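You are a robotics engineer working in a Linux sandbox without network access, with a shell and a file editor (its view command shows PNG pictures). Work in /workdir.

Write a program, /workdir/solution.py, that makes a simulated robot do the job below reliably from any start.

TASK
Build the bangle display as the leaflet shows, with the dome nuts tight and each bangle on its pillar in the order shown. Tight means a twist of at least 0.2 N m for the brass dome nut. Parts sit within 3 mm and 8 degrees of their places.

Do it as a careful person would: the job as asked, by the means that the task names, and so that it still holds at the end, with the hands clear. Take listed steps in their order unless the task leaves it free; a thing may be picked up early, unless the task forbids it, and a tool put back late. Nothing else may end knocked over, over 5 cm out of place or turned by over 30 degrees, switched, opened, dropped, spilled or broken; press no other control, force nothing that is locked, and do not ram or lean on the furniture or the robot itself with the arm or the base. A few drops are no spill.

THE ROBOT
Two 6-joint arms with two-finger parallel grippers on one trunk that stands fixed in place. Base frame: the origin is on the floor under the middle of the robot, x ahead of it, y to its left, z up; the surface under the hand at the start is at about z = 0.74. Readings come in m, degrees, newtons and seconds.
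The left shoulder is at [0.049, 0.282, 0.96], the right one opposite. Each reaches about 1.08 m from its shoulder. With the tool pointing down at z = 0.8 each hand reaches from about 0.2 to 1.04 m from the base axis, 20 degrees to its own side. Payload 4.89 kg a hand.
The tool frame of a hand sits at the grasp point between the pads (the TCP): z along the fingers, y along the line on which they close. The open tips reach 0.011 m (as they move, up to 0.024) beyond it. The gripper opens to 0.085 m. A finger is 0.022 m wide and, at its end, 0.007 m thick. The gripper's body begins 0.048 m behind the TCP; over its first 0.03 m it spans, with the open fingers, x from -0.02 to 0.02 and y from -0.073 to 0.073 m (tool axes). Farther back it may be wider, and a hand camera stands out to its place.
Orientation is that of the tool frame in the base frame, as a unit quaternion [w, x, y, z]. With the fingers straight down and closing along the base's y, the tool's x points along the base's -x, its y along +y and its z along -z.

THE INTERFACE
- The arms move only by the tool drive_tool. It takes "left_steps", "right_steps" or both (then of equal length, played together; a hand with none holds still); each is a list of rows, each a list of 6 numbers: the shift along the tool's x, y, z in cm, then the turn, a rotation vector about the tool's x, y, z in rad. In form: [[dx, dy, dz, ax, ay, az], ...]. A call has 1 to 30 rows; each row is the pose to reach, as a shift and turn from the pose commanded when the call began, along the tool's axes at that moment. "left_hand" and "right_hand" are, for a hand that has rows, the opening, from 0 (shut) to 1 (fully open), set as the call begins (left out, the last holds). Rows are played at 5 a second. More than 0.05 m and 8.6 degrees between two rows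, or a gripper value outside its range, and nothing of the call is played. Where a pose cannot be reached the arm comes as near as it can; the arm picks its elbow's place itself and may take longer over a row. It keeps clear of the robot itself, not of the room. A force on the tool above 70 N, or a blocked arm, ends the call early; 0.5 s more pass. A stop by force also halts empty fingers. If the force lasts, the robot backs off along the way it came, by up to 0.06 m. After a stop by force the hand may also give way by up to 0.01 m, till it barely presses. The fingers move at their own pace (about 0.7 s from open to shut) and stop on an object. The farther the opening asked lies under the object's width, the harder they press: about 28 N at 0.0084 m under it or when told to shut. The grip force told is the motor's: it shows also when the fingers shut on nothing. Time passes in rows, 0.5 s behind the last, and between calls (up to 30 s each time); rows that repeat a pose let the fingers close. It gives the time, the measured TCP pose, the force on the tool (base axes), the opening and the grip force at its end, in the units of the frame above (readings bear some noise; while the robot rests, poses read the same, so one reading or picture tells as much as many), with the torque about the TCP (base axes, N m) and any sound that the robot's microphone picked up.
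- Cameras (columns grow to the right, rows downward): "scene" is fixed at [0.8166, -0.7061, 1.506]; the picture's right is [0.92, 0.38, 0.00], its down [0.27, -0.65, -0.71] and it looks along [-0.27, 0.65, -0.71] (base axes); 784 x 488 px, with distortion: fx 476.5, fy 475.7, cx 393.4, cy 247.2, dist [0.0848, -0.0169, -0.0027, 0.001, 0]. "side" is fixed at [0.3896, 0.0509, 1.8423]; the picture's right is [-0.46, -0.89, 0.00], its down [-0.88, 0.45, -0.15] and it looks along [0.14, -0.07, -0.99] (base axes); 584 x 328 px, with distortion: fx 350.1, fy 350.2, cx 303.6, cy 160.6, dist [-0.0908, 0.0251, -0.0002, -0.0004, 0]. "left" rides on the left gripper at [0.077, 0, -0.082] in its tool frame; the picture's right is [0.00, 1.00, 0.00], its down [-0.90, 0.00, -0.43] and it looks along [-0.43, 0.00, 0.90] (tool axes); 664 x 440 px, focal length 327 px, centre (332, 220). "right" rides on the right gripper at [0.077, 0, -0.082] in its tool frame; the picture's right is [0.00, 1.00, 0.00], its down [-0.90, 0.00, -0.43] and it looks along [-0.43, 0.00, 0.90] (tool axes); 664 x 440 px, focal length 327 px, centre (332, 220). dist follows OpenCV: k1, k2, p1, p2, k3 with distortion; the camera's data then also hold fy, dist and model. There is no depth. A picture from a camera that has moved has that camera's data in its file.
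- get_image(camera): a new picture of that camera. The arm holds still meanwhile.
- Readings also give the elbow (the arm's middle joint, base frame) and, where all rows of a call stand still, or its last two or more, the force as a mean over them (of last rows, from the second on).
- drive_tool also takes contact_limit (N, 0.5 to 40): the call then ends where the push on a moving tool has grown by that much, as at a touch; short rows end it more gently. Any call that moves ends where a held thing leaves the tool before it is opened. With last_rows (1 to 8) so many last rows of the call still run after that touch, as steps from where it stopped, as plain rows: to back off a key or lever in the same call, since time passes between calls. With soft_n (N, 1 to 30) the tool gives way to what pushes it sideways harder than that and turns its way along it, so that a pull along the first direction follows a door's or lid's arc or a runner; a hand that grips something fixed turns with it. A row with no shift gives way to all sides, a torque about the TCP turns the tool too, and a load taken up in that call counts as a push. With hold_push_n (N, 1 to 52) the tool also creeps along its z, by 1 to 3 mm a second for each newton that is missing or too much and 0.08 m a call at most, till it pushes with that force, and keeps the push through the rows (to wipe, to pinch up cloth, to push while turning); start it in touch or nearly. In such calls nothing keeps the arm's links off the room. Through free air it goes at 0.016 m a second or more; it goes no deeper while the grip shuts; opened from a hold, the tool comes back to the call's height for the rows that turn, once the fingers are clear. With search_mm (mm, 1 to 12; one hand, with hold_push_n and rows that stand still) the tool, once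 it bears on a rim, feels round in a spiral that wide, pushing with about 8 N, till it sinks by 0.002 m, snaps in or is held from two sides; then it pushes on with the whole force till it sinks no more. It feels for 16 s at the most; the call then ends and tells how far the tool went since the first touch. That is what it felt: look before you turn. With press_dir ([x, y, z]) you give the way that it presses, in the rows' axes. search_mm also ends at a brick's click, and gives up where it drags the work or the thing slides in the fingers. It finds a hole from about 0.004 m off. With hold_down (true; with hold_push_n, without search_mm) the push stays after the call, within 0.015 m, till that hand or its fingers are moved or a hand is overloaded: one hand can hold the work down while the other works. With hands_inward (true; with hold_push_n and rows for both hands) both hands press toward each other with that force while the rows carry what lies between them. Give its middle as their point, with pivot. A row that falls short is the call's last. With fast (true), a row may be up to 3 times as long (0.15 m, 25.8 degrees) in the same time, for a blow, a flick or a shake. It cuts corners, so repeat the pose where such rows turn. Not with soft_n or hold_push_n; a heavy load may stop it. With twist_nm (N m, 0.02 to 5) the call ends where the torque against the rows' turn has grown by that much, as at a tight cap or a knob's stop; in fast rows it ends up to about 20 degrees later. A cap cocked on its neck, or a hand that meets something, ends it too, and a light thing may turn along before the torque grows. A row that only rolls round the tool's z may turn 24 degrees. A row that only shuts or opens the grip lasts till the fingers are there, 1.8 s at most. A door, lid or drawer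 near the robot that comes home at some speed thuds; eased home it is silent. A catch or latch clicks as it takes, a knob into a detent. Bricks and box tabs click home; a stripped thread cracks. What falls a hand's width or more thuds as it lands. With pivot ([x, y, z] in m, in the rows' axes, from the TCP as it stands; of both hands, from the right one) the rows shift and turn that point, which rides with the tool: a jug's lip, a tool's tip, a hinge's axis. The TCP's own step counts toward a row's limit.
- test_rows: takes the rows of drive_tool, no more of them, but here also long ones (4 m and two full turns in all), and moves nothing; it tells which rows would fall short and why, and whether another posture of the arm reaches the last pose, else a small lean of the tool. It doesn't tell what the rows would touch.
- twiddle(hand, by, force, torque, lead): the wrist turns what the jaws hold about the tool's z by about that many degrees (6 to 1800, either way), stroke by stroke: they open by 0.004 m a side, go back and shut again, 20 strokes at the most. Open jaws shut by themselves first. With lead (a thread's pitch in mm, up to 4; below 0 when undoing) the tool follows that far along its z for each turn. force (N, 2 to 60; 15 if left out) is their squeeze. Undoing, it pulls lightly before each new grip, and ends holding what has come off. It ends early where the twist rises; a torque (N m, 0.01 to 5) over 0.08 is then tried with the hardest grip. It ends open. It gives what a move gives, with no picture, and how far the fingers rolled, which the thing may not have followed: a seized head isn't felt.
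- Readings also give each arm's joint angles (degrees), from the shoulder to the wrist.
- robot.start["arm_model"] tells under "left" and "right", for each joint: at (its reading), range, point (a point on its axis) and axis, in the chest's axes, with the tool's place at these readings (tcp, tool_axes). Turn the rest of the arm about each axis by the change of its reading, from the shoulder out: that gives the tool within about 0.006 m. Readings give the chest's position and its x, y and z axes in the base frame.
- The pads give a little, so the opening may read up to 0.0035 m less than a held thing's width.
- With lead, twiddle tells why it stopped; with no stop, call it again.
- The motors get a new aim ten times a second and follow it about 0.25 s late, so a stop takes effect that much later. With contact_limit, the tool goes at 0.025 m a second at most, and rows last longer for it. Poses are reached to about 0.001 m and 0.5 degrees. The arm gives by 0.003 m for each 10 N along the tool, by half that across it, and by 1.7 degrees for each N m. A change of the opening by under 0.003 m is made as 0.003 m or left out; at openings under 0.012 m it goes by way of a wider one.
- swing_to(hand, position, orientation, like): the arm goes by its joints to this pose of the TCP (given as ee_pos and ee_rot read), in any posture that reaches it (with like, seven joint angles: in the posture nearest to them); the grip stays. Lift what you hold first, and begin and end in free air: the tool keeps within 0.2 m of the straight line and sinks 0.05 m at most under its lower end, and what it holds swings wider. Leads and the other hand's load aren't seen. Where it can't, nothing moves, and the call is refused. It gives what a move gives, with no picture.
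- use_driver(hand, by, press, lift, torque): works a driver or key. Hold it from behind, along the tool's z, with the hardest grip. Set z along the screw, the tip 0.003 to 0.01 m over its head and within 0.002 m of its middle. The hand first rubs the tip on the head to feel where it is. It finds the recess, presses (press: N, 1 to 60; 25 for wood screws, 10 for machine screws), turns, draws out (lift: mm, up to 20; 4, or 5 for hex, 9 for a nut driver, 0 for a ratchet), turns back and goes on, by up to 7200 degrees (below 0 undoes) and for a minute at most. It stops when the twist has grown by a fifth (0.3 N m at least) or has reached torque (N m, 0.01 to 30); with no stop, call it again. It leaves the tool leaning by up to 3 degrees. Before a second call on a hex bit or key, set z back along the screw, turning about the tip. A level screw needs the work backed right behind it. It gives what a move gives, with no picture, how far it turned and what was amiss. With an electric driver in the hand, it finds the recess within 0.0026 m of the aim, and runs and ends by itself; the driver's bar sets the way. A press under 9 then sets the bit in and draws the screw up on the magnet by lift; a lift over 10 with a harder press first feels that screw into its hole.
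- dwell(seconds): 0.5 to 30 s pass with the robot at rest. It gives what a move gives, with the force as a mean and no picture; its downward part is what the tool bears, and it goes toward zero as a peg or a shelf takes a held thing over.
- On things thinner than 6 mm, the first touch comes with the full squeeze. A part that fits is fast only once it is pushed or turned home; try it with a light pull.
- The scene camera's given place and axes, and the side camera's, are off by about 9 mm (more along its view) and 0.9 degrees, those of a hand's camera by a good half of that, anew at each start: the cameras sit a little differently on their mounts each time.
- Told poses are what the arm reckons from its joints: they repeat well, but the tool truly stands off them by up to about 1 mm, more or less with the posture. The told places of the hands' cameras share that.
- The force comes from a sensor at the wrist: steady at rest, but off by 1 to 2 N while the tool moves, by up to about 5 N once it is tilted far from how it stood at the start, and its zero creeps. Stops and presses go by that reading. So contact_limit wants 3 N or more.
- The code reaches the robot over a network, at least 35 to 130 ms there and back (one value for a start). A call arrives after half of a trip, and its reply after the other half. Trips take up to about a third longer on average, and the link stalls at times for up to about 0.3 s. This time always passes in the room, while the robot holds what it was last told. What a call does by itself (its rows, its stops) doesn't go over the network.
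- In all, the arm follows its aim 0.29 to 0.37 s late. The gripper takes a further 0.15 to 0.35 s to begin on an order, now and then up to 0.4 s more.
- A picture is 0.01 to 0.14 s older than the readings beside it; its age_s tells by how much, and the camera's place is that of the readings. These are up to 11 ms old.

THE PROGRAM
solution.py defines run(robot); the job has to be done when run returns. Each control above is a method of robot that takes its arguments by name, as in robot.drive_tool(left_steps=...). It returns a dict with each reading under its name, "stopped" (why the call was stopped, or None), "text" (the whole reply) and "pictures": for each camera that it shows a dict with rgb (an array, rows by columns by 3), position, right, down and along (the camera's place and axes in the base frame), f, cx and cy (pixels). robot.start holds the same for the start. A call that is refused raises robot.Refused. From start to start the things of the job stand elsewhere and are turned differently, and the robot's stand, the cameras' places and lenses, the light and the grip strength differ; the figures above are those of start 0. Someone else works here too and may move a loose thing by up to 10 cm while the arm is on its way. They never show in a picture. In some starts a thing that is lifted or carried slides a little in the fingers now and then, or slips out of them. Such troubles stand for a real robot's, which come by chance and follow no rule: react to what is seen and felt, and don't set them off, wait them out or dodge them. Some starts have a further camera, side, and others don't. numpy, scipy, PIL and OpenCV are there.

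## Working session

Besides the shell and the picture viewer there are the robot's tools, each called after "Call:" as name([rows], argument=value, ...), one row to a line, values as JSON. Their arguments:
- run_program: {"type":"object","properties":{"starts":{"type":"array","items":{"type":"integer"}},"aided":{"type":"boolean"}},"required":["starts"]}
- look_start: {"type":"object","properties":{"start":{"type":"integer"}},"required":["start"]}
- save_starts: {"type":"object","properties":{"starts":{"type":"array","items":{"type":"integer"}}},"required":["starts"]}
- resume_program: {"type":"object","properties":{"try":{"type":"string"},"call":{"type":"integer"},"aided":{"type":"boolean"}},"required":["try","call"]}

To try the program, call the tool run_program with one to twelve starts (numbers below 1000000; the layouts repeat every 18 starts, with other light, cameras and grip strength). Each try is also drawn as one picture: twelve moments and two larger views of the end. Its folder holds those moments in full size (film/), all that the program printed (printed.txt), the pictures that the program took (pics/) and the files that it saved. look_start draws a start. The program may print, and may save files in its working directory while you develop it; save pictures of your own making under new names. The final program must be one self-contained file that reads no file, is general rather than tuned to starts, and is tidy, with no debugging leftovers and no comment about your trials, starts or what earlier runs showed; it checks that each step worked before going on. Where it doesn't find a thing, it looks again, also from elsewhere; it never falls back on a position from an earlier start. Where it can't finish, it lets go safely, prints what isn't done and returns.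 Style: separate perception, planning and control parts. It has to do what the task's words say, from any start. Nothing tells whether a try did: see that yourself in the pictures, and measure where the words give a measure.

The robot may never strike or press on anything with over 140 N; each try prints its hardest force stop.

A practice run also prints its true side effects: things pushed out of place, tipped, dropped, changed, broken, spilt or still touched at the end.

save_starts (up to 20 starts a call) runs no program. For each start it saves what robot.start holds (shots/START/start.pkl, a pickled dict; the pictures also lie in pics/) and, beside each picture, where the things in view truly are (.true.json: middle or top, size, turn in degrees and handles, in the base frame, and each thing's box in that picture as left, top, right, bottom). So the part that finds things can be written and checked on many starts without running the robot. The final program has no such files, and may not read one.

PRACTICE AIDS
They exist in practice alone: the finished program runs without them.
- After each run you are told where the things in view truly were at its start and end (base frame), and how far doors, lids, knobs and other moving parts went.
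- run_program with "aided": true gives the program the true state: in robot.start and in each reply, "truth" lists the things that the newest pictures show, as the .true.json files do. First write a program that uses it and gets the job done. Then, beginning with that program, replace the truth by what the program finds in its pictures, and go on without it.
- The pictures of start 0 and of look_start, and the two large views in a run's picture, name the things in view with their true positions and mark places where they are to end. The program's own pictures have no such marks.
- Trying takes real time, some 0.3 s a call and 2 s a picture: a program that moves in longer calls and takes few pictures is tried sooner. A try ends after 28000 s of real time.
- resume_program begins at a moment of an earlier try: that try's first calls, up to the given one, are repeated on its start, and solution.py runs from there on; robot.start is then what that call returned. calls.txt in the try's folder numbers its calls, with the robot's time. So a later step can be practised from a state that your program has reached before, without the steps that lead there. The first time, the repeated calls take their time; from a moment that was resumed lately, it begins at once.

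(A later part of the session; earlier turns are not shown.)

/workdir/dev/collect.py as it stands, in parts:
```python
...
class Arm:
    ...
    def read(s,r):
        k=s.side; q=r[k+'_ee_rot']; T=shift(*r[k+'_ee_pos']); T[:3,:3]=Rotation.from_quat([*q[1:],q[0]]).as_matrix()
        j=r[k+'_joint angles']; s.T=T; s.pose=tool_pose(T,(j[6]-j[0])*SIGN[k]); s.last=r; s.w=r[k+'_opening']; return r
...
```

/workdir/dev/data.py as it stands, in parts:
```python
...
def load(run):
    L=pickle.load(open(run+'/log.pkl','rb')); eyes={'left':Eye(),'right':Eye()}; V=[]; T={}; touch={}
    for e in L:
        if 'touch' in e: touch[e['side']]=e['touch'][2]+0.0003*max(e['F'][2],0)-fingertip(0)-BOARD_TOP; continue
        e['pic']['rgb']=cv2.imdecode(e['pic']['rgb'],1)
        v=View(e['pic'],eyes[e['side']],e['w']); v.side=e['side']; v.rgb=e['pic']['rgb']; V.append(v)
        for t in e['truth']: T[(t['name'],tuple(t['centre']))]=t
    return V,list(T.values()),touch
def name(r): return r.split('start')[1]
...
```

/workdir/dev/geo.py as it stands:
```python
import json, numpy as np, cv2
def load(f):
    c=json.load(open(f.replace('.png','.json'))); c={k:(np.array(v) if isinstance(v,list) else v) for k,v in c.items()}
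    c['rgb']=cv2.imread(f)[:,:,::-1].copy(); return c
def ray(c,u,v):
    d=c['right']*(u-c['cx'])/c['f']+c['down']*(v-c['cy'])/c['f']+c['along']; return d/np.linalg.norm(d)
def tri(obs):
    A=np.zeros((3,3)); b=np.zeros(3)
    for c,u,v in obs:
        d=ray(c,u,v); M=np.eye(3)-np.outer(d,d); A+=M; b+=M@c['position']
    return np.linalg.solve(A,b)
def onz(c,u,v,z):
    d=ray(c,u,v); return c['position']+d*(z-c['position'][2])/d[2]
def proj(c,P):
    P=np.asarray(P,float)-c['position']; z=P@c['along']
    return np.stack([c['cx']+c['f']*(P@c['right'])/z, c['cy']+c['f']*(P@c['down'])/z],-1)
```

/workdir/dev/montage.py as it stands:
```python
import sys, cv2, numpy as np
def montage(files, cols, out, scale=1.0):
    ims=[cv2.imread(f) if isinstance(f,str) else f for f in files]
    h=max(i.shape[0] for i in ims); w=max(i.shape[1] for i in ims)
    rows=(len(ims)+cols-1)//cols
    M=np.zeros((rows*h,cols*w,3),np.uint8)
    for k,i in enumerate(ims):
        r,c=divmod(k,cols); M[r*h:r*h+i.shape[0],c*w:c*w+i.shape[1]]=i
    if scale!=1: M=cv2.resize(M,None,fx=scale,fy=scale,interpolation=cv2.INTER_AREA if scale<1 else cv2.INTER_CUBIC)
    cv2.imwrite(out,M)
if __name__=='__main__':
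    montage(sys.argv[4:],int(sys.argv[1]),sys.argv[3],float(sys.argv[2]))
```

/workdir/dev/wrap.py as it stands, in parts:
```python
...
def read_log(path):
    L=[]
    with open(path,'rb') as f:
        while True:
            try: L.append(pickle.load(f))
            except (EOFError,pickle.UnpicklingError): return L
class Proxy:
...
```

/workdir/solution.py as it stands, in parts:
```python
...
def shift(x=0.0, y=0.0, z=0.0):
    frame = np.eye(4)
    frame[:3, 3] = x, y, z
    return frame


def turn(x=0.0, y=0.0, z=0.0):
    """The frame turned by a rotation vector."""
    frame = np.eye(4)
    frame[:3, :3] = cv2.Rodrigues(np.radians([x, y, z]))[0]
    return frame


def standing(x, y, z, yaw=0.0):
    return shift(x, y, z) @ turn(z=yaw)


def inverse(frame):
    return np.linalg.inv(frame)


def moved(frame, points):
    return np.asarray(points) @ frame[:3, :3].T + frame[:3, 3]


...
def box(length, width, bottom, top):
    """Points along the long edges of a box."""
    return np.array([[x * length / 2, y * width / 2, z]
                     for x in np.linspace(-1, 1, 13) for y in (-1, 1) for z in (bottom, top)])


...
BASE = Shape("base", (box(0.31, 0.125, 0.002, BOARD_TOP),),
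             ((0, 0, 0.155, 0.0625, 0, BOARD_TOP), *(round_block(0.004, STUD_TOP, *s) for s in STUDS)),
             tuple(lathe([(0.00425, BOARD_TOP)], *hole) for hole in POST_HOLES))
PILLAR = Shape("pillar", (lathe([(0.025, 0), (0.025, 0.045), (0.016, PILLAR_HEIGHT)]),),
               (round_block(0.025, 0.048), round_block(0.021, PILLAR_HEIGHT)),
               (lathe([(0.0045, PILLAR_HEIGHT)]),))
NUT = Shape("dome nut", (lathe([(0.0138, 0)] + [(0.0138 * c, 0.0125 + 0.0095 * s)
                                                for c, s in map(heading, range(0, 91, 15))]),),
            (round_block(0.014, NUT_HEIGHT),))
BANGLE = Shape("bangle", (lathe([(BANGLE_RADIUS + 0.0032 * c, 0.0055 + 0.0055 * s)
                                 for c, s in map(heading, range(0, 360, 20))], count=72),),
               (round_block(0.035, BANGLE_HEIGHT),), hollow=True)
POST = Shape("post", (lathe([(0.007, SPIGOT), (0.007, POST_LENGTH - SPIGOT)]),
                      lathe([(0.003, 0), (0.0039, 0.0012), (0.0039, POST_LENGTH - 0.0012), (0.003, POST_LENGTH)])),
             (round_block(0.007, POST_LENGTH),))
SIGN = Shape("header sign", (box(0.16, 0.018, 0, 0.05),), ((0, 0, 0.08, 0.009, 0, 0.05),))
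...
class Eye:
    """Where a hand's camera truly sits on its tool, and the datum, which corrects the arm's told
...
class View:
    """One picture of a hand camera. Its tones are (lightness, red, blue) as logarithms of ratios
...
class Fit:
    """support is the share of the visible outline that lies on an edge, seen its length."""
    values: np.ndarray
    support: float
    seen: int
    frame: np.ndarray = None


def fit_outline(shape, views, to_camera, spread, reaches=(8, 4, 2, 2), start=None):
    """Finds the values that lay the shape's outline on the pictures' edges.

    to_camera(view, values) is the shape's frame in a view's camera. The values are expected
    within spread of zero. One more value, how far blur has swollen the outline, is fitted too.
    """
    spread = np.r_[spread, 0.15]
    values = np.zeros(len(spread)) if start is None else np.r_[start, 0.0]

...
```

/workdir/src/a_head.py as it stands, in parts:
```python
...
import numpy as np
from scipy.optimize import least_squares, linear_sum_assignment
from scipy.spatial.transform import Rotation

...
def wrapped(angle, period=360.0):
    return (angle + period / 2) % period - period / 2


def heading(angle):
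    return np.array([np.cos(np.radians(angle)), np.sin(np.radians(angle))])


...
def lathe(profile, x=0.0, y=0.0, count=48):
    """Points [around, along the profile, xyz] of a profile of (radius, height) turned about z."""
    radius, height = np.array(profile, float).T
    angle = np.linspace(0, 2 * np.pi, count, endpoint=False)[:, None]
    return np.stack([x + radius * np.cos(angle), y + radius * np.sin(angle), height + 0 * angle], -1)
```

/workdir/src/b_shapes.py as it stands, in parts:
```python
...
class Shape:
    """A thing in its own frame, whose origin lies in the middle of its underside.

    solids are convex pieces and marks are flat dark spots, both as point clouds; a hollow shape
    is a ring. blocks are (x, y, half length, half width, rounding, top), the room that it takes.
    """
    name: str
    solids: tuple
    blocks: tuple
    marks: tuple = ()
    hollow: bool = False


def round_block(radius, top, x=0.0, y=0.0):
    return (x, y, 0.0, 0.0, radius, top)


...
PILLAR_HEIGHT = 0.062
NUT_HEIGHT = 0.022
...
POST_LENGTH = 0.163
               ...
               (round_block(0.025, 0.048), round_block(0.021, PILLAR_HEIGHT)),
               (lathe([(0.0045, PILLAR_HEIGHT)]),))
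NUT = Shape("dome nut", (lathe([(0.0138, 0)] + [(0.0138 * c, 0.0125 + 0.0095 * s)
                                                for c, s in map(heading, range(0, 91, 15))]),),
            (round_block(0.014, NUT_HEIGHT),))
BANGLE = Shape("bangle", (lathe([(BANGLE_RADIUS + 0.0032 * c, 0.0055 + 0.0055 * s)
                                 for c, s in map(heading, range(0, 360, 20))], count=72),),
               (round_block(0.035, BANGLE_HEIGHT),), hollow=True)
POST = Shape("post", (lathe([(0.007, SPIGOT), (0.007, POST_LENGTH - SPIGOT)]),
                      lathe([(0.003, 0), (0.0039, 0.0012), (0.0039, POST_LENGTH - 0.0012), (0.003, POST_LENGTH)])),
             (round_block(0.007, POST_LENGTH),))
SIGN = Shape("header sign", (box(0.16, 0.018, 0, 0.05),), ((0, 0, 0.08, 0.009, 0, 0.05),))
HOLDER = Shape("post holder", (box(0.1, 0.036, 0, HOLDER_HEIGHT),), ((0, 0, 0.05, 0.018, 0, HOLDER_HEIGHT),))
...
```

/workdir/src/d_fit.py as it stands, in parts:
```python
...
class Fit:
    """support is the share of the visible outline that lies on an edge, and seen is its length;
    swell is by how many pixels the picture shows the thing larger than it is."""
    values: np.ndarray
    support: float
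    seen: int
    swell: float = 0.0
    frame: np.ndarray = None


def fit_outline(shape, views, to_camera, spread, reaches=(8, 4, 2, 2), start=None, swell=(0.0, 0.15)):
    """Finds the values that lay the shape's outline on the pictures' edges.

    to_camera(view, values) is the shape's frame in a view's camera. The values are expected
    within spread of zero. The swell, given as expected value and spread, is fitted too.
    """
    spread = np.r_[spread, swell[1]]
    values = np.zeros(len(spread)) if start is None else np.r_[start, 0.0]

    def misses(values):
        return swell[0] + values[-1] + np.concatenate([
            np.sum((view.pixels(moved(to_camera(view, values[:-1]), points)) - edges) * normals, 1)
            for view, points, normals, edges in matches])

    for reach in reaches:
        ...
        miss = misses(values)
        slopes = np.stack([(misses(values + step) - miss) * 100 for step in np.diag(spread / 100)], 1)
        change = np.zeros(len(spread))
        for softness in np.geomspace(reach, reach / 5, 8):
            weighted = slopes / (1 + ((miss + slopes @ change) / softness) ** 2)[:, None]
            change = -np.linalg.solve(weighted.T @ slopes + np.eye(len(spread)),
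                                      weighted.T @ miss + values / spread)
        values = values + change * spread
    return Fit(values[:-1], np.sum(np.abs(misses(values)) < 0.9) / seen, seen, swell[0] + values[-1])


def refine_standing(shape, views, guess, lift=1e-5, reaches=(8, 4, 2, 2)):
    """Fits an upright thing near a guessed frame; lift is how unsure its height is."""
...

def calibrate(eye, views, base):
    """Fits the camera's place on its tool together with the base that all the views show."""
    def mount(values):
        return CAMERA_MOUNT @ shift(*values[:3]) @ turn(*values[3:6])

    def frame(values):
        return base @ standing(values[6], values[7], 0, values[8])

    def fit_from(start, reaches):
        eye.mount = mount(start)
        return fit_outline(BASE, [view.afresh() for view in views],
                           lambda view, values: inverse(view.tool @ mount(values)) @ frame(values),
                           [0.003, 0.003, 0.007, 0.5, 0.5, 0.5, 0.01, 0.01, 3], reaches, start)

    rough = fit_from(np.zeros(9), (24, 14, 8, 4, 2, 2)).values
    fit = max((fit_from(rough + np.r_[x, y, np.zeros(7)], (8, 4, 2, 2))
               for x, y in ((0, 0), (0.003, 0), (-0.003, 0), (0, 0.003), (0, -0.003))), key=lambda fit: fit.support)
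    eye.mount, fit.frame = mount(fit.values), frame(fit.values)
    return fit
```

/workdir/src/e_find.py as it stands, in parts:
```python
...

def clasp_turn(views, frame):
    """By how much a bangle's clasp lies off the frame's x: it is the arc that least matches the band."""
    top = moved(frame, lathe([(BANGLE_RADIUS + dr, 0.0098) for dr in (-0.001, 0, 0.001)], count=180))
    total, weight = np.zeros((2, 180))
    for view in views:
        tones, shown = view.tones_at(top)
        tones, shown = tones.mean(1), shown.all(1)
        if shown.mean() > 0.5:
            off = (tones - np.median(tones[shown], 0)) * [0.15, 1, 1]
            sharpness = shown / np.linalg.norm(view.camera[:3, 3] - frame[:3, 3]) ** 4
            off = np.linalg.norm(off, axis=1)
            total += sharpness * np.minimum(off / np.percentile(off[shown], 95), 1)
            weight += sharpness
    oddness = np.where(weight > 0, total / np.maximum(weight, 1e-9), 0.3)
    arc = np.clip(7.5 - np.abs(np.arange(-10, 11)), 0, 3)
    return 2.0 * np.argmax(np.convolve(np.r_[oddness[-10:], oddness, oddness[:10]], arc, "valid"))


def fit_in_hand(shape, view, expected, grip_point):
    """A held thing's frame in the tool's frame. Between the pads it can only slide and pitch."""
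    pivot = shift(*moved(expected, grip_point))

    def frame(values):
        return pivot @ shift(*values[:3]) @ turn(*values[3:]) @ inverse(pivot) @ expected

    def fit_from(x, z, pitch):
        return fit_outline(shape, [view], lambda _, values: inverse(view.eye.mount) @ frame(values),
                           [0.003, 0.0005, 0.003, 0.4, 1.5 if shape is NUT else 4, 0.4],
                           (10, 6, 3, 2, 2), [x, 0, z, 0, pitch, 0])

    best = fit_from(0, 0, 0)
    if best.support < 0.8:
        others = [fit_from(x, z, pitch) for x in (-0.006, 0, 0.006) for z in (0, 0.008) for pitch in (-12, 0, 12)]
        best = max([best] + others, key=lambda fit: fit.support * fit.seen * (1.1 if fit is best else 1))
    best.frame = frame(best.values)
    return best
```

```bash
kill -- -$(cat /tmp/bash_jobs.1000/b0c571b97851/pid); cd /workdir && cat >> dev/data.py <<'F'

def freeze(v): return dict(pic=dict(v.picture,rgb=cv2.imencode('.png',np.asarray(v.picture['rgb']))[1]),mount=v.eye.mount,datum=v.eye.datum,w=v.opening)
def thaw(d):
    e=Eye(); e.mount,e.datum=d['mount'],d['datum']; return View(dict(d['pic'],rgb=cv2.imdecode(d['pic']['rgb'],1)),e,d['w'])
def tap(run,hooks,upto=None,trace=None,own=True):
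    """Replays a try with the code that it ran; hooks[name](R,args,result)."""
    import types; M=types.ModuleType('m'); sys.modules['m']=M; box={}
    code=open(f'/workdir/runs/{run}/solution.py').read().split('\n_run = run')[0] if own else src
    exec(compile(code,'m','exec'),M.__dict__)
    for nm,h in hooks.items():
        obj,at=(M,nm) if '.' not in nm else (getattr(M,nm.split('.')[0]),nm.split('.')[1])
        def g(*a,_f=getattr(obj,at),_h=h,**k):
            r=_f(*a,**k); _h(box['R'],a,r); return r
        setattr(obj,at,g)
    R=box['R']=wrap.Proxy(None,wrap.read_log(f'/workdir/runs/{run}/log.pkl'),upto,None,trace or io.StringIO())
    try: M.run(R)
    except wrap.Done: pass
    return M,R
SH={s.name:s for s in (BASE,PILLAR,NUT,BANGLE,POST,SIGN)}
F
cat > dev/t.py <<'F'
from data import *
D=[]
for run in ['016_start0','016_start3','016_start7','016_start8']:
    st={}
    def rs(R,a,r):
        if a[0].name!='base': st['close']=(freeze(a[1][0]),r.frame,a[2],R.truth)
    def sf(R,a,r):
        if a[1]<0.06 or True: st['tool']=a[0].frame
    def ih(R,a,r):
        if 'close' in st: D.append(dict(run=run,n=R.n,shape=a[0].name,close=st.pop('close'),tool=st['tool'],expected=a[2],grip=a[3],views=[]))
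        D[-1]['views'].append((freeze(a[1]),R.truth))
    tap(run,{'refine_standing':rs,'Arm.set_fingers':sf,'fit_in_hand':ih})
pickle.dump(D,open('dev/inhand.pkl','wb')); print(len(D))
F
time python3 dev/t.py
cat > dev/t.py <<'F'
from data import *
D=pickle.load(open('dev/inhand.pkl','rb'))
for d in sorted(D,key=lambda d:d['shape']):
    sh=SH[d['shape']]; v0=thaw(d['close'][0]); F0=d['close'][1]
    fs=[fit_outline(sh,[v0],lambda v,x:inverse(v.camera)@F0@standing(*x),[.004,.004,1e-5,1e-3 if sh is not SIGN else 3],start=[*(F0[:3,:3].T@v0.tool[:3,0]*k)[:2],0,0],swell=(0,1)) for k in (0,-.003,.003)]
    f0=max(fs,key=lambda f:f.support)
    F0=F0@standing(*f0.values); exp=inverse(d['tool'])@F0
    v=thaw(d['views'][0][0]); piv=shift(*moved(exp,d['grip'])); off=piv[:3,3]-moved(d['expected'],d['grip'])
    exp=shift(y=-piv[1,3])@exp; piv[1,3]=0
    fr=lambda x:piv@shift(*x[:3])@turn(*x[3:])@inverse(piv)@exp
    f1=fit_outline(sh,[v],lambda _,x:inverse(v.eye.mount)@fr(x),[.002,.0005,1e-5,.4,.01,.4],(10,6,3,2,2),swell=(0,1))
    f2=fit_outline(sh,[v],lambda _,x:inverse(v.eye.mount)@fr(x),[.003,.0005,.003,.4,.3,.4],(10,6,3,2,2),swell=(f0.swell,.15))
    print(f"{d['run'][9:]} {d['n']:3d} {sh.name[:6]:6s} close sw {f0.swell:5.2f} {f0.support:.2f} off {np.round(off*1e3,1)} | zfix sw {f1.swell:5.2f} {f1.support:.2f} x {f1.values[0]*1e3:4.1f} | free {f2.support:.2f} {np.round(f2.values[[0,2,4]]*[1e3,1e3,1],1)}")
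F
time python3 dev/t.py
```

```text
the dome nut slipped out of the fingers
Not done: the blue bangle does not go onto its seat
63
0 358 bangle close sw  0.25 0.81 off [ 0.5 -0.4 -0.1] | zfix sw  0.17 0.84 x  0.4 | free 0.83 [ 1.1 -0.8 -0. ]
0 376 bangle close sw  0.61 0.69 off [ 0.5 -0.5  0.2] | zfix sw  0.14 0.63 x -1.4 | free 0.86 [-0.4 -1.   0.1]
0 394 bangle close sw  0.09 0.82 off [ 0.2 -0.1 -0. ] | zfix sw  0.04 0.79 x  0.5 | free 0.86 [ 1.  -0.5 -0. ]
0 413 bangle close sw  0.34 0.70 off [-0.2  0.7 -0.7] | zfix sw  0.09 0.61 x -1.6 | free 0.79 [ 0.1 -1.5  0.1]
0 434 bangle close sw  0.39 0.66 off [-0.3  0.5  0.5] | zfix sw  0.36 0.75 x  1.4 | free 0.86 [ 2.  -1.   0.1]
0 450 bangle close sw  0.16 0.79 off [ 0.5 -0.7 -0.1] | zfix sw  0.05 0.82 x -0.0 | free 0.85 [ 0.4 -0.4 -0. ]
0 474 bangle close sw  0.57 0.74 off [-0.4 -0.2  0.4] | zfix sw  0.77 0.70 x -1.2 | free 0.86 [-0.4 -1.2  0.1]
0 497 bangle close sw  0.62 0.78 off [ 0.1 -0.2  0.6] | zfix sw -0.51 0.85 x  1.1 | free 0.67 [ 0.5  0.9 -0.1]
0 515 bangle close sw  0.59 0.82 off [0.1 0.2 0.1] | zfix sw  0.93 0.65 x -0.7 | free 0.91 [ 0.2 -1.2  0.1]
3 337 bangle close sw  0.27 0.85 off [0.5 0.3 0.5] | zfix sw  0.15 0.90 x  0.3 | free 0.92 [ 0.5 -0.3  0.1]
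3 358 bangle close sw  0.11 0.77 off [-0.7  0.1 -0.2] | zfix sw  0.03 0.70 x -0.1 | free 0.79 [ 1.6 -1.4  0.1]
3 378 bangle close sw  0.48 0.67 off [ 0.3 -0.2  0.1] | zfix sw  0.70 0.73 x  0.8 | free 0.86 [ 1.2 -0.6 -0.2]
3 402 bangle close sw  0.39 0.73 off [-0.4 -0.2  0. ] | zfix sw  0.37 0.71 x  0.8 | free 0.86 [ 1.3 -0.9  0. ]
3 420 bangle close sw  0.58 0.74 off [-0.1 -0.2 -0.3] | zfix sw  0.59 0.83 x -0.1 | free 0.92 [ 0.3 -0.5  0.1]
3 444 bangle close sw  0.44 0.70 off [-0.3 -0.1  0.4] | zfix sw  0.10 0.65 x -0.0 | free 0.83 [ 1.3 -1.1  0.1]
3 465 bangle close sw  0.35 0.74 off [ 0.3  0.1 -0.5] | zfix sw  0.53 0.77 x  0.5 | free 0.87 [ 0.9 -0.6 -0.1]
3 482 bangle close sw  0.51 0.81 off [ 0.7 -0.8  0.7] | zfix sw -0.50 0.78 x -0.1 | free 0.67 [-0.7  0.7 -0. ]
3 509 bangle close sw  0.74 0.76 off [ 0.4 -0.5  0.5] | zfix sw  1.09 0.59 x  0.1 | free 0.87 [ 1.  -1.2 -0.1]
7 360 bangle close sw  0.30 0.72 off [-0.7 -0.8  0.3] | zfix sw  0.39 0.68 x -1.0 | free 0.82 [-0.1 -1.   0. ]
7 381 bangle close sw  0.06 0.77 off [ 0.  -0.7 -0.2] | zfix sw  0.11 0.67 x -1.4 | free 0.79 [-0.1 -1.1 -0. ]
7 398 bangle close sw  0.25 0.79 off [ 0.3 -1.  -0.2] | zfix sw  0.88 0.67 x -1.2 | free 0.89 [-0.5 -1.1 -0.1]
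7 422 bangle close sw  0.19 0.81 off [ 0.2 -0.   0.2] | zfix sw  0.11 0.63 x -1.5 | free 0.86 [-0.1 -1.2  0. ]
7 440 bangle close sw  0.52 0.76 off [ 0.8 -0.1 -0.3] | zfix sw -0.08 0.75 x -0.9 | free 0.74 [-1.   0.2 -0.1]
7 461 bangle close sw  0.13 0.75 off [ 1.  -0.8  0.7] | zfix sw  0.58 0.67 x -0.7 | free 0.91 [-0.1 -1.3 -0. ]
7 477 bangle close sw  0.15 0.80 off [ 0.9 -0.3  0.2] | zfix sw  0.24 0.77 x -1.8 | free 0.78 [-1.  -0.8  0.1]
7 499 bangle close sw  0.55 0.82 off [-0.6  0.3  0.4] | zfix sw -0.06 0.75 x -0.7 | free 0.73 [-0.8  0.1 -0.2]
7 521 bangle close sw  0.30 0.81 off [ 0.2 -0.3  0.2] | zfix sw  0.47 0.73 x -0.8 | free 0.87 [-0.3 -1.  -0.2]
8 401 bangle close sw -0.05 0.59 off [ 0.2 -0.4  0.1] | zfix sw -0.04 0.63 x -0.1 | free 0.79 [ 0.6 -0.6  0.1]
8 425 bangle close sw  0.02 0.83 off [ 1.1 -1.2 -0.1] | zfix sw  0.13 0.70 x -1.6 | free 0.83 [-0.4 -1.1  0. ]
8 443 bangle close sw  0.51 0.62 off [-0.3  0.5 -0.5] | zfix sw -0.38 0.27 x -1.0 | free 0.26 [-2.7  1.9 -0.1]
0 146 dome n close sw -0.11 0.88 off [ 0.8 -0.2  0. ] | zfix sw  0.03 0.92 x -1.2 | free 0.92 [-1.  -0.4  0. ]
0 168 dome n close sw -0.20 0.87 off [ 0.   0.5 -0.1] | zfix sw -0.34 0.95 x  0.6 | free 0.95 [ 0.3  0.5 -0. ]
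0 186 dome n close sw  0.00 0.90 off [-1.   0.1  0.7] | zfix sw  0.17 0.96 x -1.4 | free 0.91 [-1.1 -0.5 -0. ]
3 124 dome n close sw -0.15 0.82 off [-1.1  0.8  0.2] | zfix sw -0.07 0.96 x  0.4 | free 0.94 [ 0.5 -0.1  0. ]
3 149 dome n close sw -0.13 0.83 off [-0.3  0.3  0.3] | zfix sw  0.14 0.96 x  0.4 | free 0.98 [ 0.9 -0.7 -0. ]
3 181 dome n close sw -0.14 0.85 off [-0.1 -0.5  0.4] | zfix sw -0.03 0.90 x -1.4 | free 0.92 [-1.2 -0.3 -0. ]
7 143 dome n close sw -0.14 0.87 off [0.4 0.  0.1] | zfix sw -0.32 0.98 x -0.9 | free 1.00 [-1.2  0.4  0. ]
7 161 dome n close sw -0.07 0.91 off [-0.6  0.4 -0. ] | zfix sw  0.06 0.94 x -0.6 | free 0.92 [-0.4 -0.3 -0. ]
7 189 dome n close sw -0.11 0.93 off [-0.7  0.8  0.1] | zfix sw  0.13 0.98 x -0.3 | free 0.96 [ 0.1 -0.6  0. ]
8 173 dome n close sw -0.13 0.83 off [ 0.1 -0.3 -0.8] | zfix sw  0.24 0.85 x  0.4 | free 0.90 [ 0.9 -0.6 -0. ]
8 189 dome n close sw -0.34 0.79 off [-0.7 -0.3  0.5] | zfix sw -0.60 0.98 x -0.9 | free 0.98 [-1.3  0.5  0. ]
8 219 dome n close sw -0.03 0.96 off [-0.1  0.6  0.2] | zfix sw -0.18 0.96 x -0.7 | free 0.96 [-1.1  0.4 -0. ]
0 578 header close sw -0.26 0.98 off [-0.1  0.7  0.2] | zfix sw -0.21 0.95 x  0.0 | free 0.94 [-1.2 -0.3 -0.1]
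3 606 header close sw -0.44 0.93 off [ 0.1 -0.3 -0.3] | zfix sw -0.56 0.94 x -0.3 | free 0.93 [-0.4  0.2 -0. ]
7 584 header close sw -0.20 0.97 off [ 0.2 -0.6 -0.4] | zfix sw -0.21 0.90 x -0.9 | free 0.79 [ 0.6 -5.4 -0.1]
0  56 pillar close sw  0.32 0.79 off [-1.  -0.5 -0.8] | zfix sw  0.36 0.82 x -0.0 | free 0.86 [-0.2  0.2  0. ]
0  77 pillar close sw  0.34 0.83 off [ 0.2 -0.  -0.1] | zfix sw  0.69 0.81 x -1.6 | free 0.83 [-1.4 -0.1  0.2]
0  97 pillar close sw  0.49 0.79 off [-0.7 -1.1  0.2] | zfix sw  1.00 0.67 x -1.0 | free 0.84 [-0.4 -0.6  0.2]
3  56 pillar close sw  0.38 0.80 off [-0.8  0.7  0.2] | zfix sw  0.71 0.83 x  0.4 | free 0.85 [ 0.6 -0.1  0.2]
3  78 pillar close sw  0.19 0.76 off [-0.5  0.4 -0.1] | zfix sw  0.69 0.86 x -0.1 | free 0.85 [ 0.3 -0.4 -0.1]
3 101 pillar close sw  0.37 0.75 off [-0.4  0.5  0.1] | zfix sw  0.59 0.85 x  0.3 | free 0.86 [0.3 0.  0.2]
7  57 pillar close sw  0.13 0.82 off [1.1 0.3 0.5] | zfix sw  0.64 0.85 x -1.3 | free 0.87 [-1.  -0.3  0. ]
7  80 pillar close sw  0.23 0.77 off [ 0.1 -0.1  0.5] | zfix sw  0.64 0.87 x -1.2 | free 0.88 [-1.  -0.2  0.1]
7 119 pillar close sw  0.17 0.77 off [ 1.  -0.3  0.6] | zfix sw  0.53 0.87 x -1.2 | free 0.85 [-0.9 -0.3 -0.2]
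8  56 pillar close sw  0.02 0.76 off [ 0.7  0.5 -0.1] | zfix sw  0.40 0.87 x -1.3 | free 0.84 [-1.  -0.4 -0.2]
8  72 pillar close sw  0.12 0.77 off [0.5 0.2 0.5] | zfix sw  0.35 0.83 x -1.2 | free 0.88 [-1.3  0.1  0.2]
8 108 pillar close sw  0.07 0.77 off [ 0.4 -0.6 -0.4] | zfix sw  0.32 0.81 x -0.9 | free 0.83 [-0.8 -0.1  0.1]
0 537 post   close sw -0.27 0.94 off [ 0.3  0.3 -0.4] | zfix sw -0.12 0.91 x -1.3 | free 0.96 [-0.3 -0.7 -0. ]
0 558 post   close sw -0.34 0.96 off [ 0.5  0.4 -0.5] | zfix sw -0.03 0.97 x -2.0 | free 1.00 [-0.2 -1.3 -0. ]
3 527 post   close sw -0.38 0.95 off [3.7 0.6 0.5] | zfix sw -0.40 0.92 x -1.8 | free 0.95 [-1.2 -0.5  0. ]
3 557 post   close sw -0.43 0.92 off [ 0.4  0.3 -0.8] | zfix sw -0.42 0.94 x -1.7 | free 0.96 [-0.9 -0.6  0. ]
7 539 post   close sw -0.43 0.90 off [ 0.4  0.3 -0.1] | zfix sw -0.26 0.96 x -1.6 | free 0.92 [-0.6 -0.8 -0.1]
7 558 post   close sw -0.40 0.98 off [ 0.5  0.6 -0. ] | zfix sw -0.11 0.98 x -2.2 | free 0.98 [-0.9 -1.1 -0.1]
real	2m5.475s
user	2m6.134s
sys	0m1.977s

real	0m4.405s
user	0m4.477s
sys	0m0.127s
```

```bash
cd /workdir && python3 - <<'F'
def sub(p,*pairs):
    s=open(p).read()
    for a,b in pairs:
        assert s.count(a)==1,(p,a,s.count(a)); s=s.replace(a,b)
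    open(p,'w').write(s)
sub('src/a_head.py',('from scipy.optimize import least_squares, linear_sum_assignment\n',''))
sub('src/b_shapes.py',
('''is a ring. blocks are (x, y, half length, half width, rounding, top), the room that it takes.
''','''is a ring. blocks are (x, y, half length, half width, rounding, top), the room that it takes.
    swell is by how many pixels blur makes it look larger: light things grow, dark ones shrink.
'''),
('''    hollow: bool = False
''','''    hollow: bool = False
    swell: float = 0.0
'''),
('(lathe([(0.0045, PILLAR_HEIGHT)]),))','(lathe([(0.0045, PILLAR_HEIGHT)]),), swell=0.35)'),
('(round_block(0.014, NUT_HEIGHT),))','(round_block(0.014, NUT_HEIGHT),), swell=-0.1)'),
('hollow=True)','hollow=True, swell=0.25)'),
('(round_block(0.007, POST_LENGTH),))','(round_block(0.007, POST_LENGTH),), swell=-0.35)'),
('((0, 0, 0.08, 0.009, 0, 0.05),))','((0, 0, 0.08, 0.009, 0, 0.05),), swell=-0.3)'))
sub('src/d_fit.py',
('''    """support is the share of the visible outline that lies on an edge, and seen is its length;
    swell is by how many pixels the picture shows the thing larger than it is."""''','''    """support is the share of the visible outline that lies on an edge, seen its length."""'''),
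('''    swell: float = 0.0
    frame: np.ndarray = None
''','''    frame: np.ndarray = None


def best_of(first, others):
    """The fit with most support; the others must be clearly better than the first."""
    def merit(fit):
        return fit.support * min(fit.seen / max(first.seen, 1), 1) ** 0.5 + 0.06 * (fit is first)

    return max([first, *others], key=merit)
'''),
(', start=None, swell=(0.0, 0.15)):',', start=None):'),
('The swell, given as expected value and spread, is fitted too.','One more value, a change of the shape\'s swell, is fitted too.'),
('swell[1]]','0.15]'),('return swell[0] + values[-1] +','return shape.swell + values[-1] +'),
(', seen, swell[0] + values[-1])',', seen)'),
('''def calibrate(''','''def seek_standing(shape, views, guess, lift=1e-5, step=0.004):
    """Like refine_standing, but tries all round the guess, as inner edges can mislead a fit."""
    first = refine_standing(shape, views, guess, lift)
    if first.support > 0.9:
        return first
    return best_of(first, [refine_standing(shape, views, shift(*step * heading(angle)) @ guess, lift, (4, 2, 2))
                           for angle in range(0, 360, 45)])


def calibrate('''))
s=open('src/e_find.py').read()
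s=s[:s.index('def fit_in_hand')]+'''def fit_in_hand(shape, view, expected, grip_point):
    """A held thing's frame in the tool's frame. Between the pads it can only slide and pitch; one
    picture hardly tells the two apart, so the smallest change that explains it is taken."""
    pivot = shift(*moved(expected, grip_point))

    def fit_from(x, z, pitch, pitch_spread, reaches=(10, 6, 3, 2, 2)):
        def frame(values):
            change = shift(*values[:3] + [x, 0, z]) @ turn(*values[3:] + [0, pitch, 0])
            return pivot @ change @ inverse(pivot) @ expected

        fit = fit_outline(shape, [view], lambda _, values: inverse(view.eye.mount) @ frame(values),
                          [0.003, 0.0005, 0.003, 0.4, pitch_spread, 0.4], reaches)
        fit.frame = frame(fit.values)
        return fit

    def grid(xs, zs, pitches, pitch_spread):
        return [fit_from(x / 1000, z / 1000, pitch, pitch_spread, (8, 4, 2, 2))
                for x, z, pitch in itertools.product(xs, zs, pitches)]

    best = fit_from(0, 0, 0, 0.3)
    if best.support < 0.9:
        best = best_of(best, grid((-1.5, 1.5), (-1.5, 1.5), (0,), 0.3))
        best = best_of(best, grid((0,), (0,), (-3, 0, 3), 3))
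    if best.support < 0.75:
        best = best_of(best, grid(range(-12, 13, 4), range(-20, 17, 4), (0,), 0.3))
    if best.support < 0.75:
        best = best_of(best, grid(range(-10, 11, 5), range(-15, 11, 5), (-32, -22, -13, -5, 5, 13, 22, 32), 4))
    return best


'''
s=s.replace('''def clasp_turn(views, frame):''','''def clasp_turn(views, frame, within=180):''')
s=s.replace('''    return 2.0 * np.argmax(np.convolve(np.r_[oddness[-10:], oddness, oddness[:10]], arc, "valid"))
''','''    angles = wrapped(2.0 * np.arange(180))
    match = np.convolve(np.r_[oddness[-10:], oddness, oddness[:10]], arc, "valid")
    return angles[np.argmax(match * (np.abs(angles) <= within))]
''')
open('src/e_find.py','w').write(s)
F
cat > dev/t.py <<'F'
from data import *
import time
D=pickle.load(open('dev/inhand.pkl','rb'))
for d in sorted(D,key=lambda d:d['shape']):
    sh=SH[d['shape']]; v0=thaw(d['close'][0]); t=time.time()
    f0=seek_standing(sh,[v0],d['close'][2]); dd=(f0.frame-d['close'][1])[:2,3]*1e3
    exp=inverse(d['tool'])@f0.frame; exp=shift(y=-moved(exp,d['grip'])[1])@exp; cur=exp; s=''
    for vv,_ in d['views'][:6]:
        f=fit_in_hand(sh,thaw(vv),cur,d['grip']); cur=f.frame
        o=(moved(cur,d['grip'])-moved(exp,d['grip']))*1e3; p=np.degrees(Rotation.from_matrix((cur@inverse(exp))[:3,:3]).as_rotvec()[1])
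        s+=f' | {f.support:.2f} {o[0]:4.1f} {o[2]:4.1f} {p:4.1f}'
    print(f"{d['run'][9:]} {d['n']:3d} {sh.name[:6]:6s} {f0.support:.2f} {np.hypot(*dd):.1f}{s}  {time.time()-t:.1f}s")
F
time python3 dev/t.py
```

```text
0 358 bangle 0.80 0.0 | 0.84  1.1 -0.8 -0.0 | 0.83  1.2 -0.8 -0.0  0.2s
0 376 bangle 0.76 0.2 | 0.89 -0.3 -1.0  0.1 | 0.86 -0.3 -1.1  0.2  0.2s
0 394 bangle 0.81 0.1 | 0.85  0.9 -0.5 -0.0 | 0.85  0.9 -0.4 -0.0 | 0.84  1.0 -0.5 -0.0  0.3s
0 413 bangle 0.71 0.0 | 0.80  0.1 -1.5  0.1 | 0.85  0.2 -1.6  0.2  0.2s
0 434 bangle 0.66 0.0 | 0.86  2.0 -1.0  0.1 | 0.86  2.0 -1.0  0.1  0.2s
0 450 bangle 0.77 0.0 | 0.84  0.3 -0.4 -0.0 | 0.82  0.3 -0.4  0.0  0.2s
0 474 bangle 0.76 0.0 | 0.84 -0.2 -1.3  0.1 | 0.85 -0.2 -1.3  0.2  0.2s
0 497 bangle 0.78 0.0 | 0.79  0.7  0.6 -0.2 | 0.81  0.6  0.8 -0.3  0.2s
0 515 bangle 0.84 0.0 | 0.92  0.2 -1.3  0.1 | 0.93  0.3 -1.3  0.3  0.1s
3 337 bangle 0.84 0.0 | 0.91  0.5 -0.3  0.1 | 0.93  0.5 -0.3  0.1  0.1s
3 358 bangle 0.76 0.0 | 0.81  1.5 -1.3  0.1 | 0.80  1.5 -1.3  0.1  0.2s
3 378 bangle 0.68 0.0 | 0.90  1.3 -0.7 -0.1 | 0.88  1.2 -0.6 -0.2  0.2s
3 402 bangle 0.74 0.0 | 0.86  1.3 -0.9  0.0 | 0.86  1.4 -1.0  0.1  0.2s
3 420 bangle 0.73 0.0 | 0.92  0.4 -0.6  0.1 | 0.91  0.4 -0.7  0.2  0.1s
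3 444 bangle 0.70 0.1 | 0.82  1.3 -1.2  0.1 | 0.82  1.3 -1.2  0.1  0.2s
3 465 bangle 0.73 0.0 | 0.86  0.9 -0.7 -0.1 | 0.87  0.9 -0.6 -0.2  0.2s
3 482 bangle 0.80 0.0 | 0.78 -0.7  0.9 -0.6 | 0.70 -0.7  0.9 -0.6 | 0.76 -0.7  0.9 -0.5 | 0.72 -0.7  1.0 -0.6  6.8s
3 509 bangle 0.79 0.0 | 0.89  1.1 -1.4  0.0 | 0.86  1.2 -1.4  0.2  0.2s
7 360 bangle 0.70 0.0 | 0.83 -0.0 -1.0  0.1 | 0.76 -0.1 -0.9  0.1  0.2s
7 381 bangle 0.77 0.0 | 0.80 -0.2 -1.1 -0.1 | 0.76 -0.0 -1.1 -0.1  0.2s
7 398 bangle 0.79 0.0 | 0.89 -0.5 -1.1 -0.1 | 0.90 -0.5 -1.1 -0.2  0.2s
7 422 bangle 0.80 0.0 | 0.87 -0.1 -1.1  0.0 | 0.85 -0.0 -1.3  0.1  0.2s
7 440 bangle 0.76 0.0 | 0.81 -1.1  0.5 -1.1 | 0.79 -1.1  0.6 -1.1  2.4s
7 461 bangle 0.74 0.0 | 0.92 -0.1 -1.3 -0.1 | 0.91 -0.1 -1.3 -0.1  0.1s
7 477 bangle 0.79 0.0 | 0.79 -1.0 -0.8  0.1 | 0.81 -0.6 -1.1  0.1  0.2s
7 499 bangle 0.80 0.0 | 0.78 -0.6 -0.2 -0.2 | 0.75 -0.6 -0.2 -0.3  0.2s
7 521 bangle 0.81 0.0 | 0.86 -0.2 -1.0 -0.1 | 0.82 -0.3 -0.9 -0.2  0.2s
8 401 bangle 0.52 0.0 | 0.76  0.4 -0.5  0.0 | 0.75  0.4 -0.5  0.1  0.2s
8 425 bangle 0.80 0.0 | 0.81 -0.5 -1.1  0.0 | 0.83 -0.4 -1.1  0.0  0.2s
8 443 bangle 0.64 0.0 | 0.88  1.0 -13.6 -0.0 | 0.87  1.5 -14.3  0.1 | 0.93  1.1 -13.8  0.2 | 0.88  1.4 -14.4  0.1 | 0.89  1.4 -14.3  0.1 | 0.86  1.4 -14.3  0.1  0.9s
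0 146 dome n 0.88 0.0 | 0.90 -1.1 -0.2  0.0 | 0.94 -0.9 -0.6  0.0  0.1s
0 168 dome n 0.83 0.0 | 0.95  0.1  0.8 -0.0 | 1.00  0.1  0.7 -0.0  0.1s
0 186 dome n 0.85 0.0 | 0.91 -0.8 -0.8 -0.0 | 1.00 -1.1 -0.4 -0.0 | 1.00 -1.1 -0.4 -0.0 | 1.00 -1.1 -0.4 -0.0  0.1s
3 124 dome n 0.77 0.0 | 0.96  0.4 -0.1  0.0 | 1.00  0.3  0.0  0.0 | 1.00  0.2  0.0  0.0  0.1s
3 149 dome n 0.82 0.0 | 0.98  0.9 -0.6 -0.0 | 0.98  0.8 -0.6 -0.0  0.1s
3 181 dome n 0.86 0.0 | 0.94 -1.2 -0.2 -0.0 | 0.98 -1.1 -0.5 -0.0  0.1s
7 143 dome n 0.86 0.0 | 1.00 -1.3  0.5  0.0 | 1.00 -0.8 -0.5  0.0  0.1s
7 161 dome n 0.90 0.0 | 0.94 -0.4 -0.3 -0.0 | 0.96 -0.3 -0.4 -0.0 | 1.00 -0.5 -0.2 -0.0 | 0.98 -0.4 -0.4 -0.0  0.1s
7 189 dome n 0.93 0.0 | 0.96  0.1 -0.6  0.0 | 0.96  0.1 -0.6 -0.0  0.0s
8 173 dome n 0.78 0.0 | 0.90  0.8 -0.5 -0.0 | 0.90  0.0  0.8  0.0  0.1s
8 189 dome n 0.82 0.0 | 0.96 -1.9  1.3  0.0 | 0.93 -1.5  0.8  0.0 | 0.96 -1.4  0.7  0.0 | 0.98 -1.5  0.7  0.0  0.1s
8 219 dome n 0.94 0.0 | 0.93 -0.8  0.1 -0.0 | 1.00 -1.1  0.4 -0.0 | 1.00 -1.1  0.4 -0.0 | 1.00 -1.1  0.4 -0.0  0.1s
0 578 header 0.98 0.0 | 0.92 -1.2 -0.2 -0.0 | 0.92 -1.1 -0.5 -0.1 | 0.81 -1.2 -0.2 -7.1 | 0.94  2.1  0.1 -7.1 | 0.94  2.1 -0.0 -7.2  0.2s
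3 606 header 0.93 0.0 | 0.93 -0.4  0.4 -0.0 | 0.96 -0.4  0.4 -0.0  0.1s
7 584 header 0.98 0.1 | 0.94 -0.9 -0.0  0.1 | 0.85 -0.9 -0.2  0.2  0.1s
0  56 pillar 0.79 0.0 | 0.86 -0.2  0.2  0.1 | 0.87 -0.2  0.2  0.1  0.2s
0  77 pillar 0.82 0.0 | 0.83 -1.4 -0.1  0.3 | 0.85 -1.4 -0.1  0.2  0.2s
0  97 pillar 0.79 0.0 | 0.83 -0.2 -0.8  0.1 | 0.83 -0.3 -0.7  0.2  0.2s
3  56 pillar 0.80 0.0 | 0.85  0.6 -0.2  0.2 | 0.85  0.5 -0.0  0.3  0.2s
3  78 pillar 0.76 0.0 | 0.86  0.2 -0.2  0.0 | 0.87  0.0 -0.1  0.1  0.2s
3 101 pillar 0.75 0.0 | 0.88  0.3  0.0  0.2 | 0.91  0.3  0.0  0.2  0.1s
7  57 pillar 0.79 0.0 | 0.88 -1.2 -0.0  0.1 | 0.89 -1.2  0.0  0.2  0.2s
7  80 pillar 0.76 0.0 | 0.87 -1.1 -0.0  0.2 | 0.88 -1.3  0.2  0.3 | 0.87 -1.3  0.1  0.4 | 0.88 -1.3  0.1  0.4 | 0.90 -1.3  0.0  0.4  0.4s
7 119 pillar 0.75 0.0 | 0.86 -1.1 -0.2 -0.1 | 0.83 -1.1 -0.1 -0.1  0.2s
8  56 pillar 0.75 0.0 | 0.86 -1.4  0.1  0.1 | 0.90 -1.6  0.4  0.3  0.1s
8  72 pillar 0.75 0.0 | 0.90 -1.5  0.3  0.3 | 0.90 -1.7  0.5  0.5  0.1s
8 108 pillar 0.75 0.0 | 0.83 -1.1  0.2  0.3 | 0.86 -1.2  0.3  0.4 | 0.86 -1.2  0.4  0.5 | 0.86 -1.3  0.5  0.6  0.3s
0 537 post   0.94 0.0 | 0.95  0.0 -0.9 -0.0 | 0.94  0.2 -1.1 -0.1  0.1s
0 558 post   0.95 0.1 | 1.00 -0.2 -1.3 -0.0 | 0.96  0.1 -1.5 -0.1  0.1s
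3 527 post   0.96 3.3 | 0.94 -1.3 -0.4  0.0 | 0.94 -1.3 -0.3  0.1 | 0.96 -0.8 -1.0  0.3 | 0.95 -1.5 -0.3  0.7  0.2s
3 557 post   0.91 0.0 | 0.94 -1.3 -0.3  0.0 | 0.96 -1.4 -0.2  0.1 | 0.96 -1.3 -0.3  0.1 | 0.94 -1.6 -0.1  0.1 | 0.98 -1.1 -1.2  0.2  0.1s
7 539 post   0.89 0.0 | 0.94 -0.9 -0.6 -0.1 | 0.94 -0.7 -0.7 -0.1  0.1s
7 558 post   0.99 0.0 | 0.98 -1.1 -1.0 -0.1 | 1.00 -0.9 -1.1 -0.2  0.1s
real	0m20.645s
user	0m20.582s
sys	0m0.140s
```

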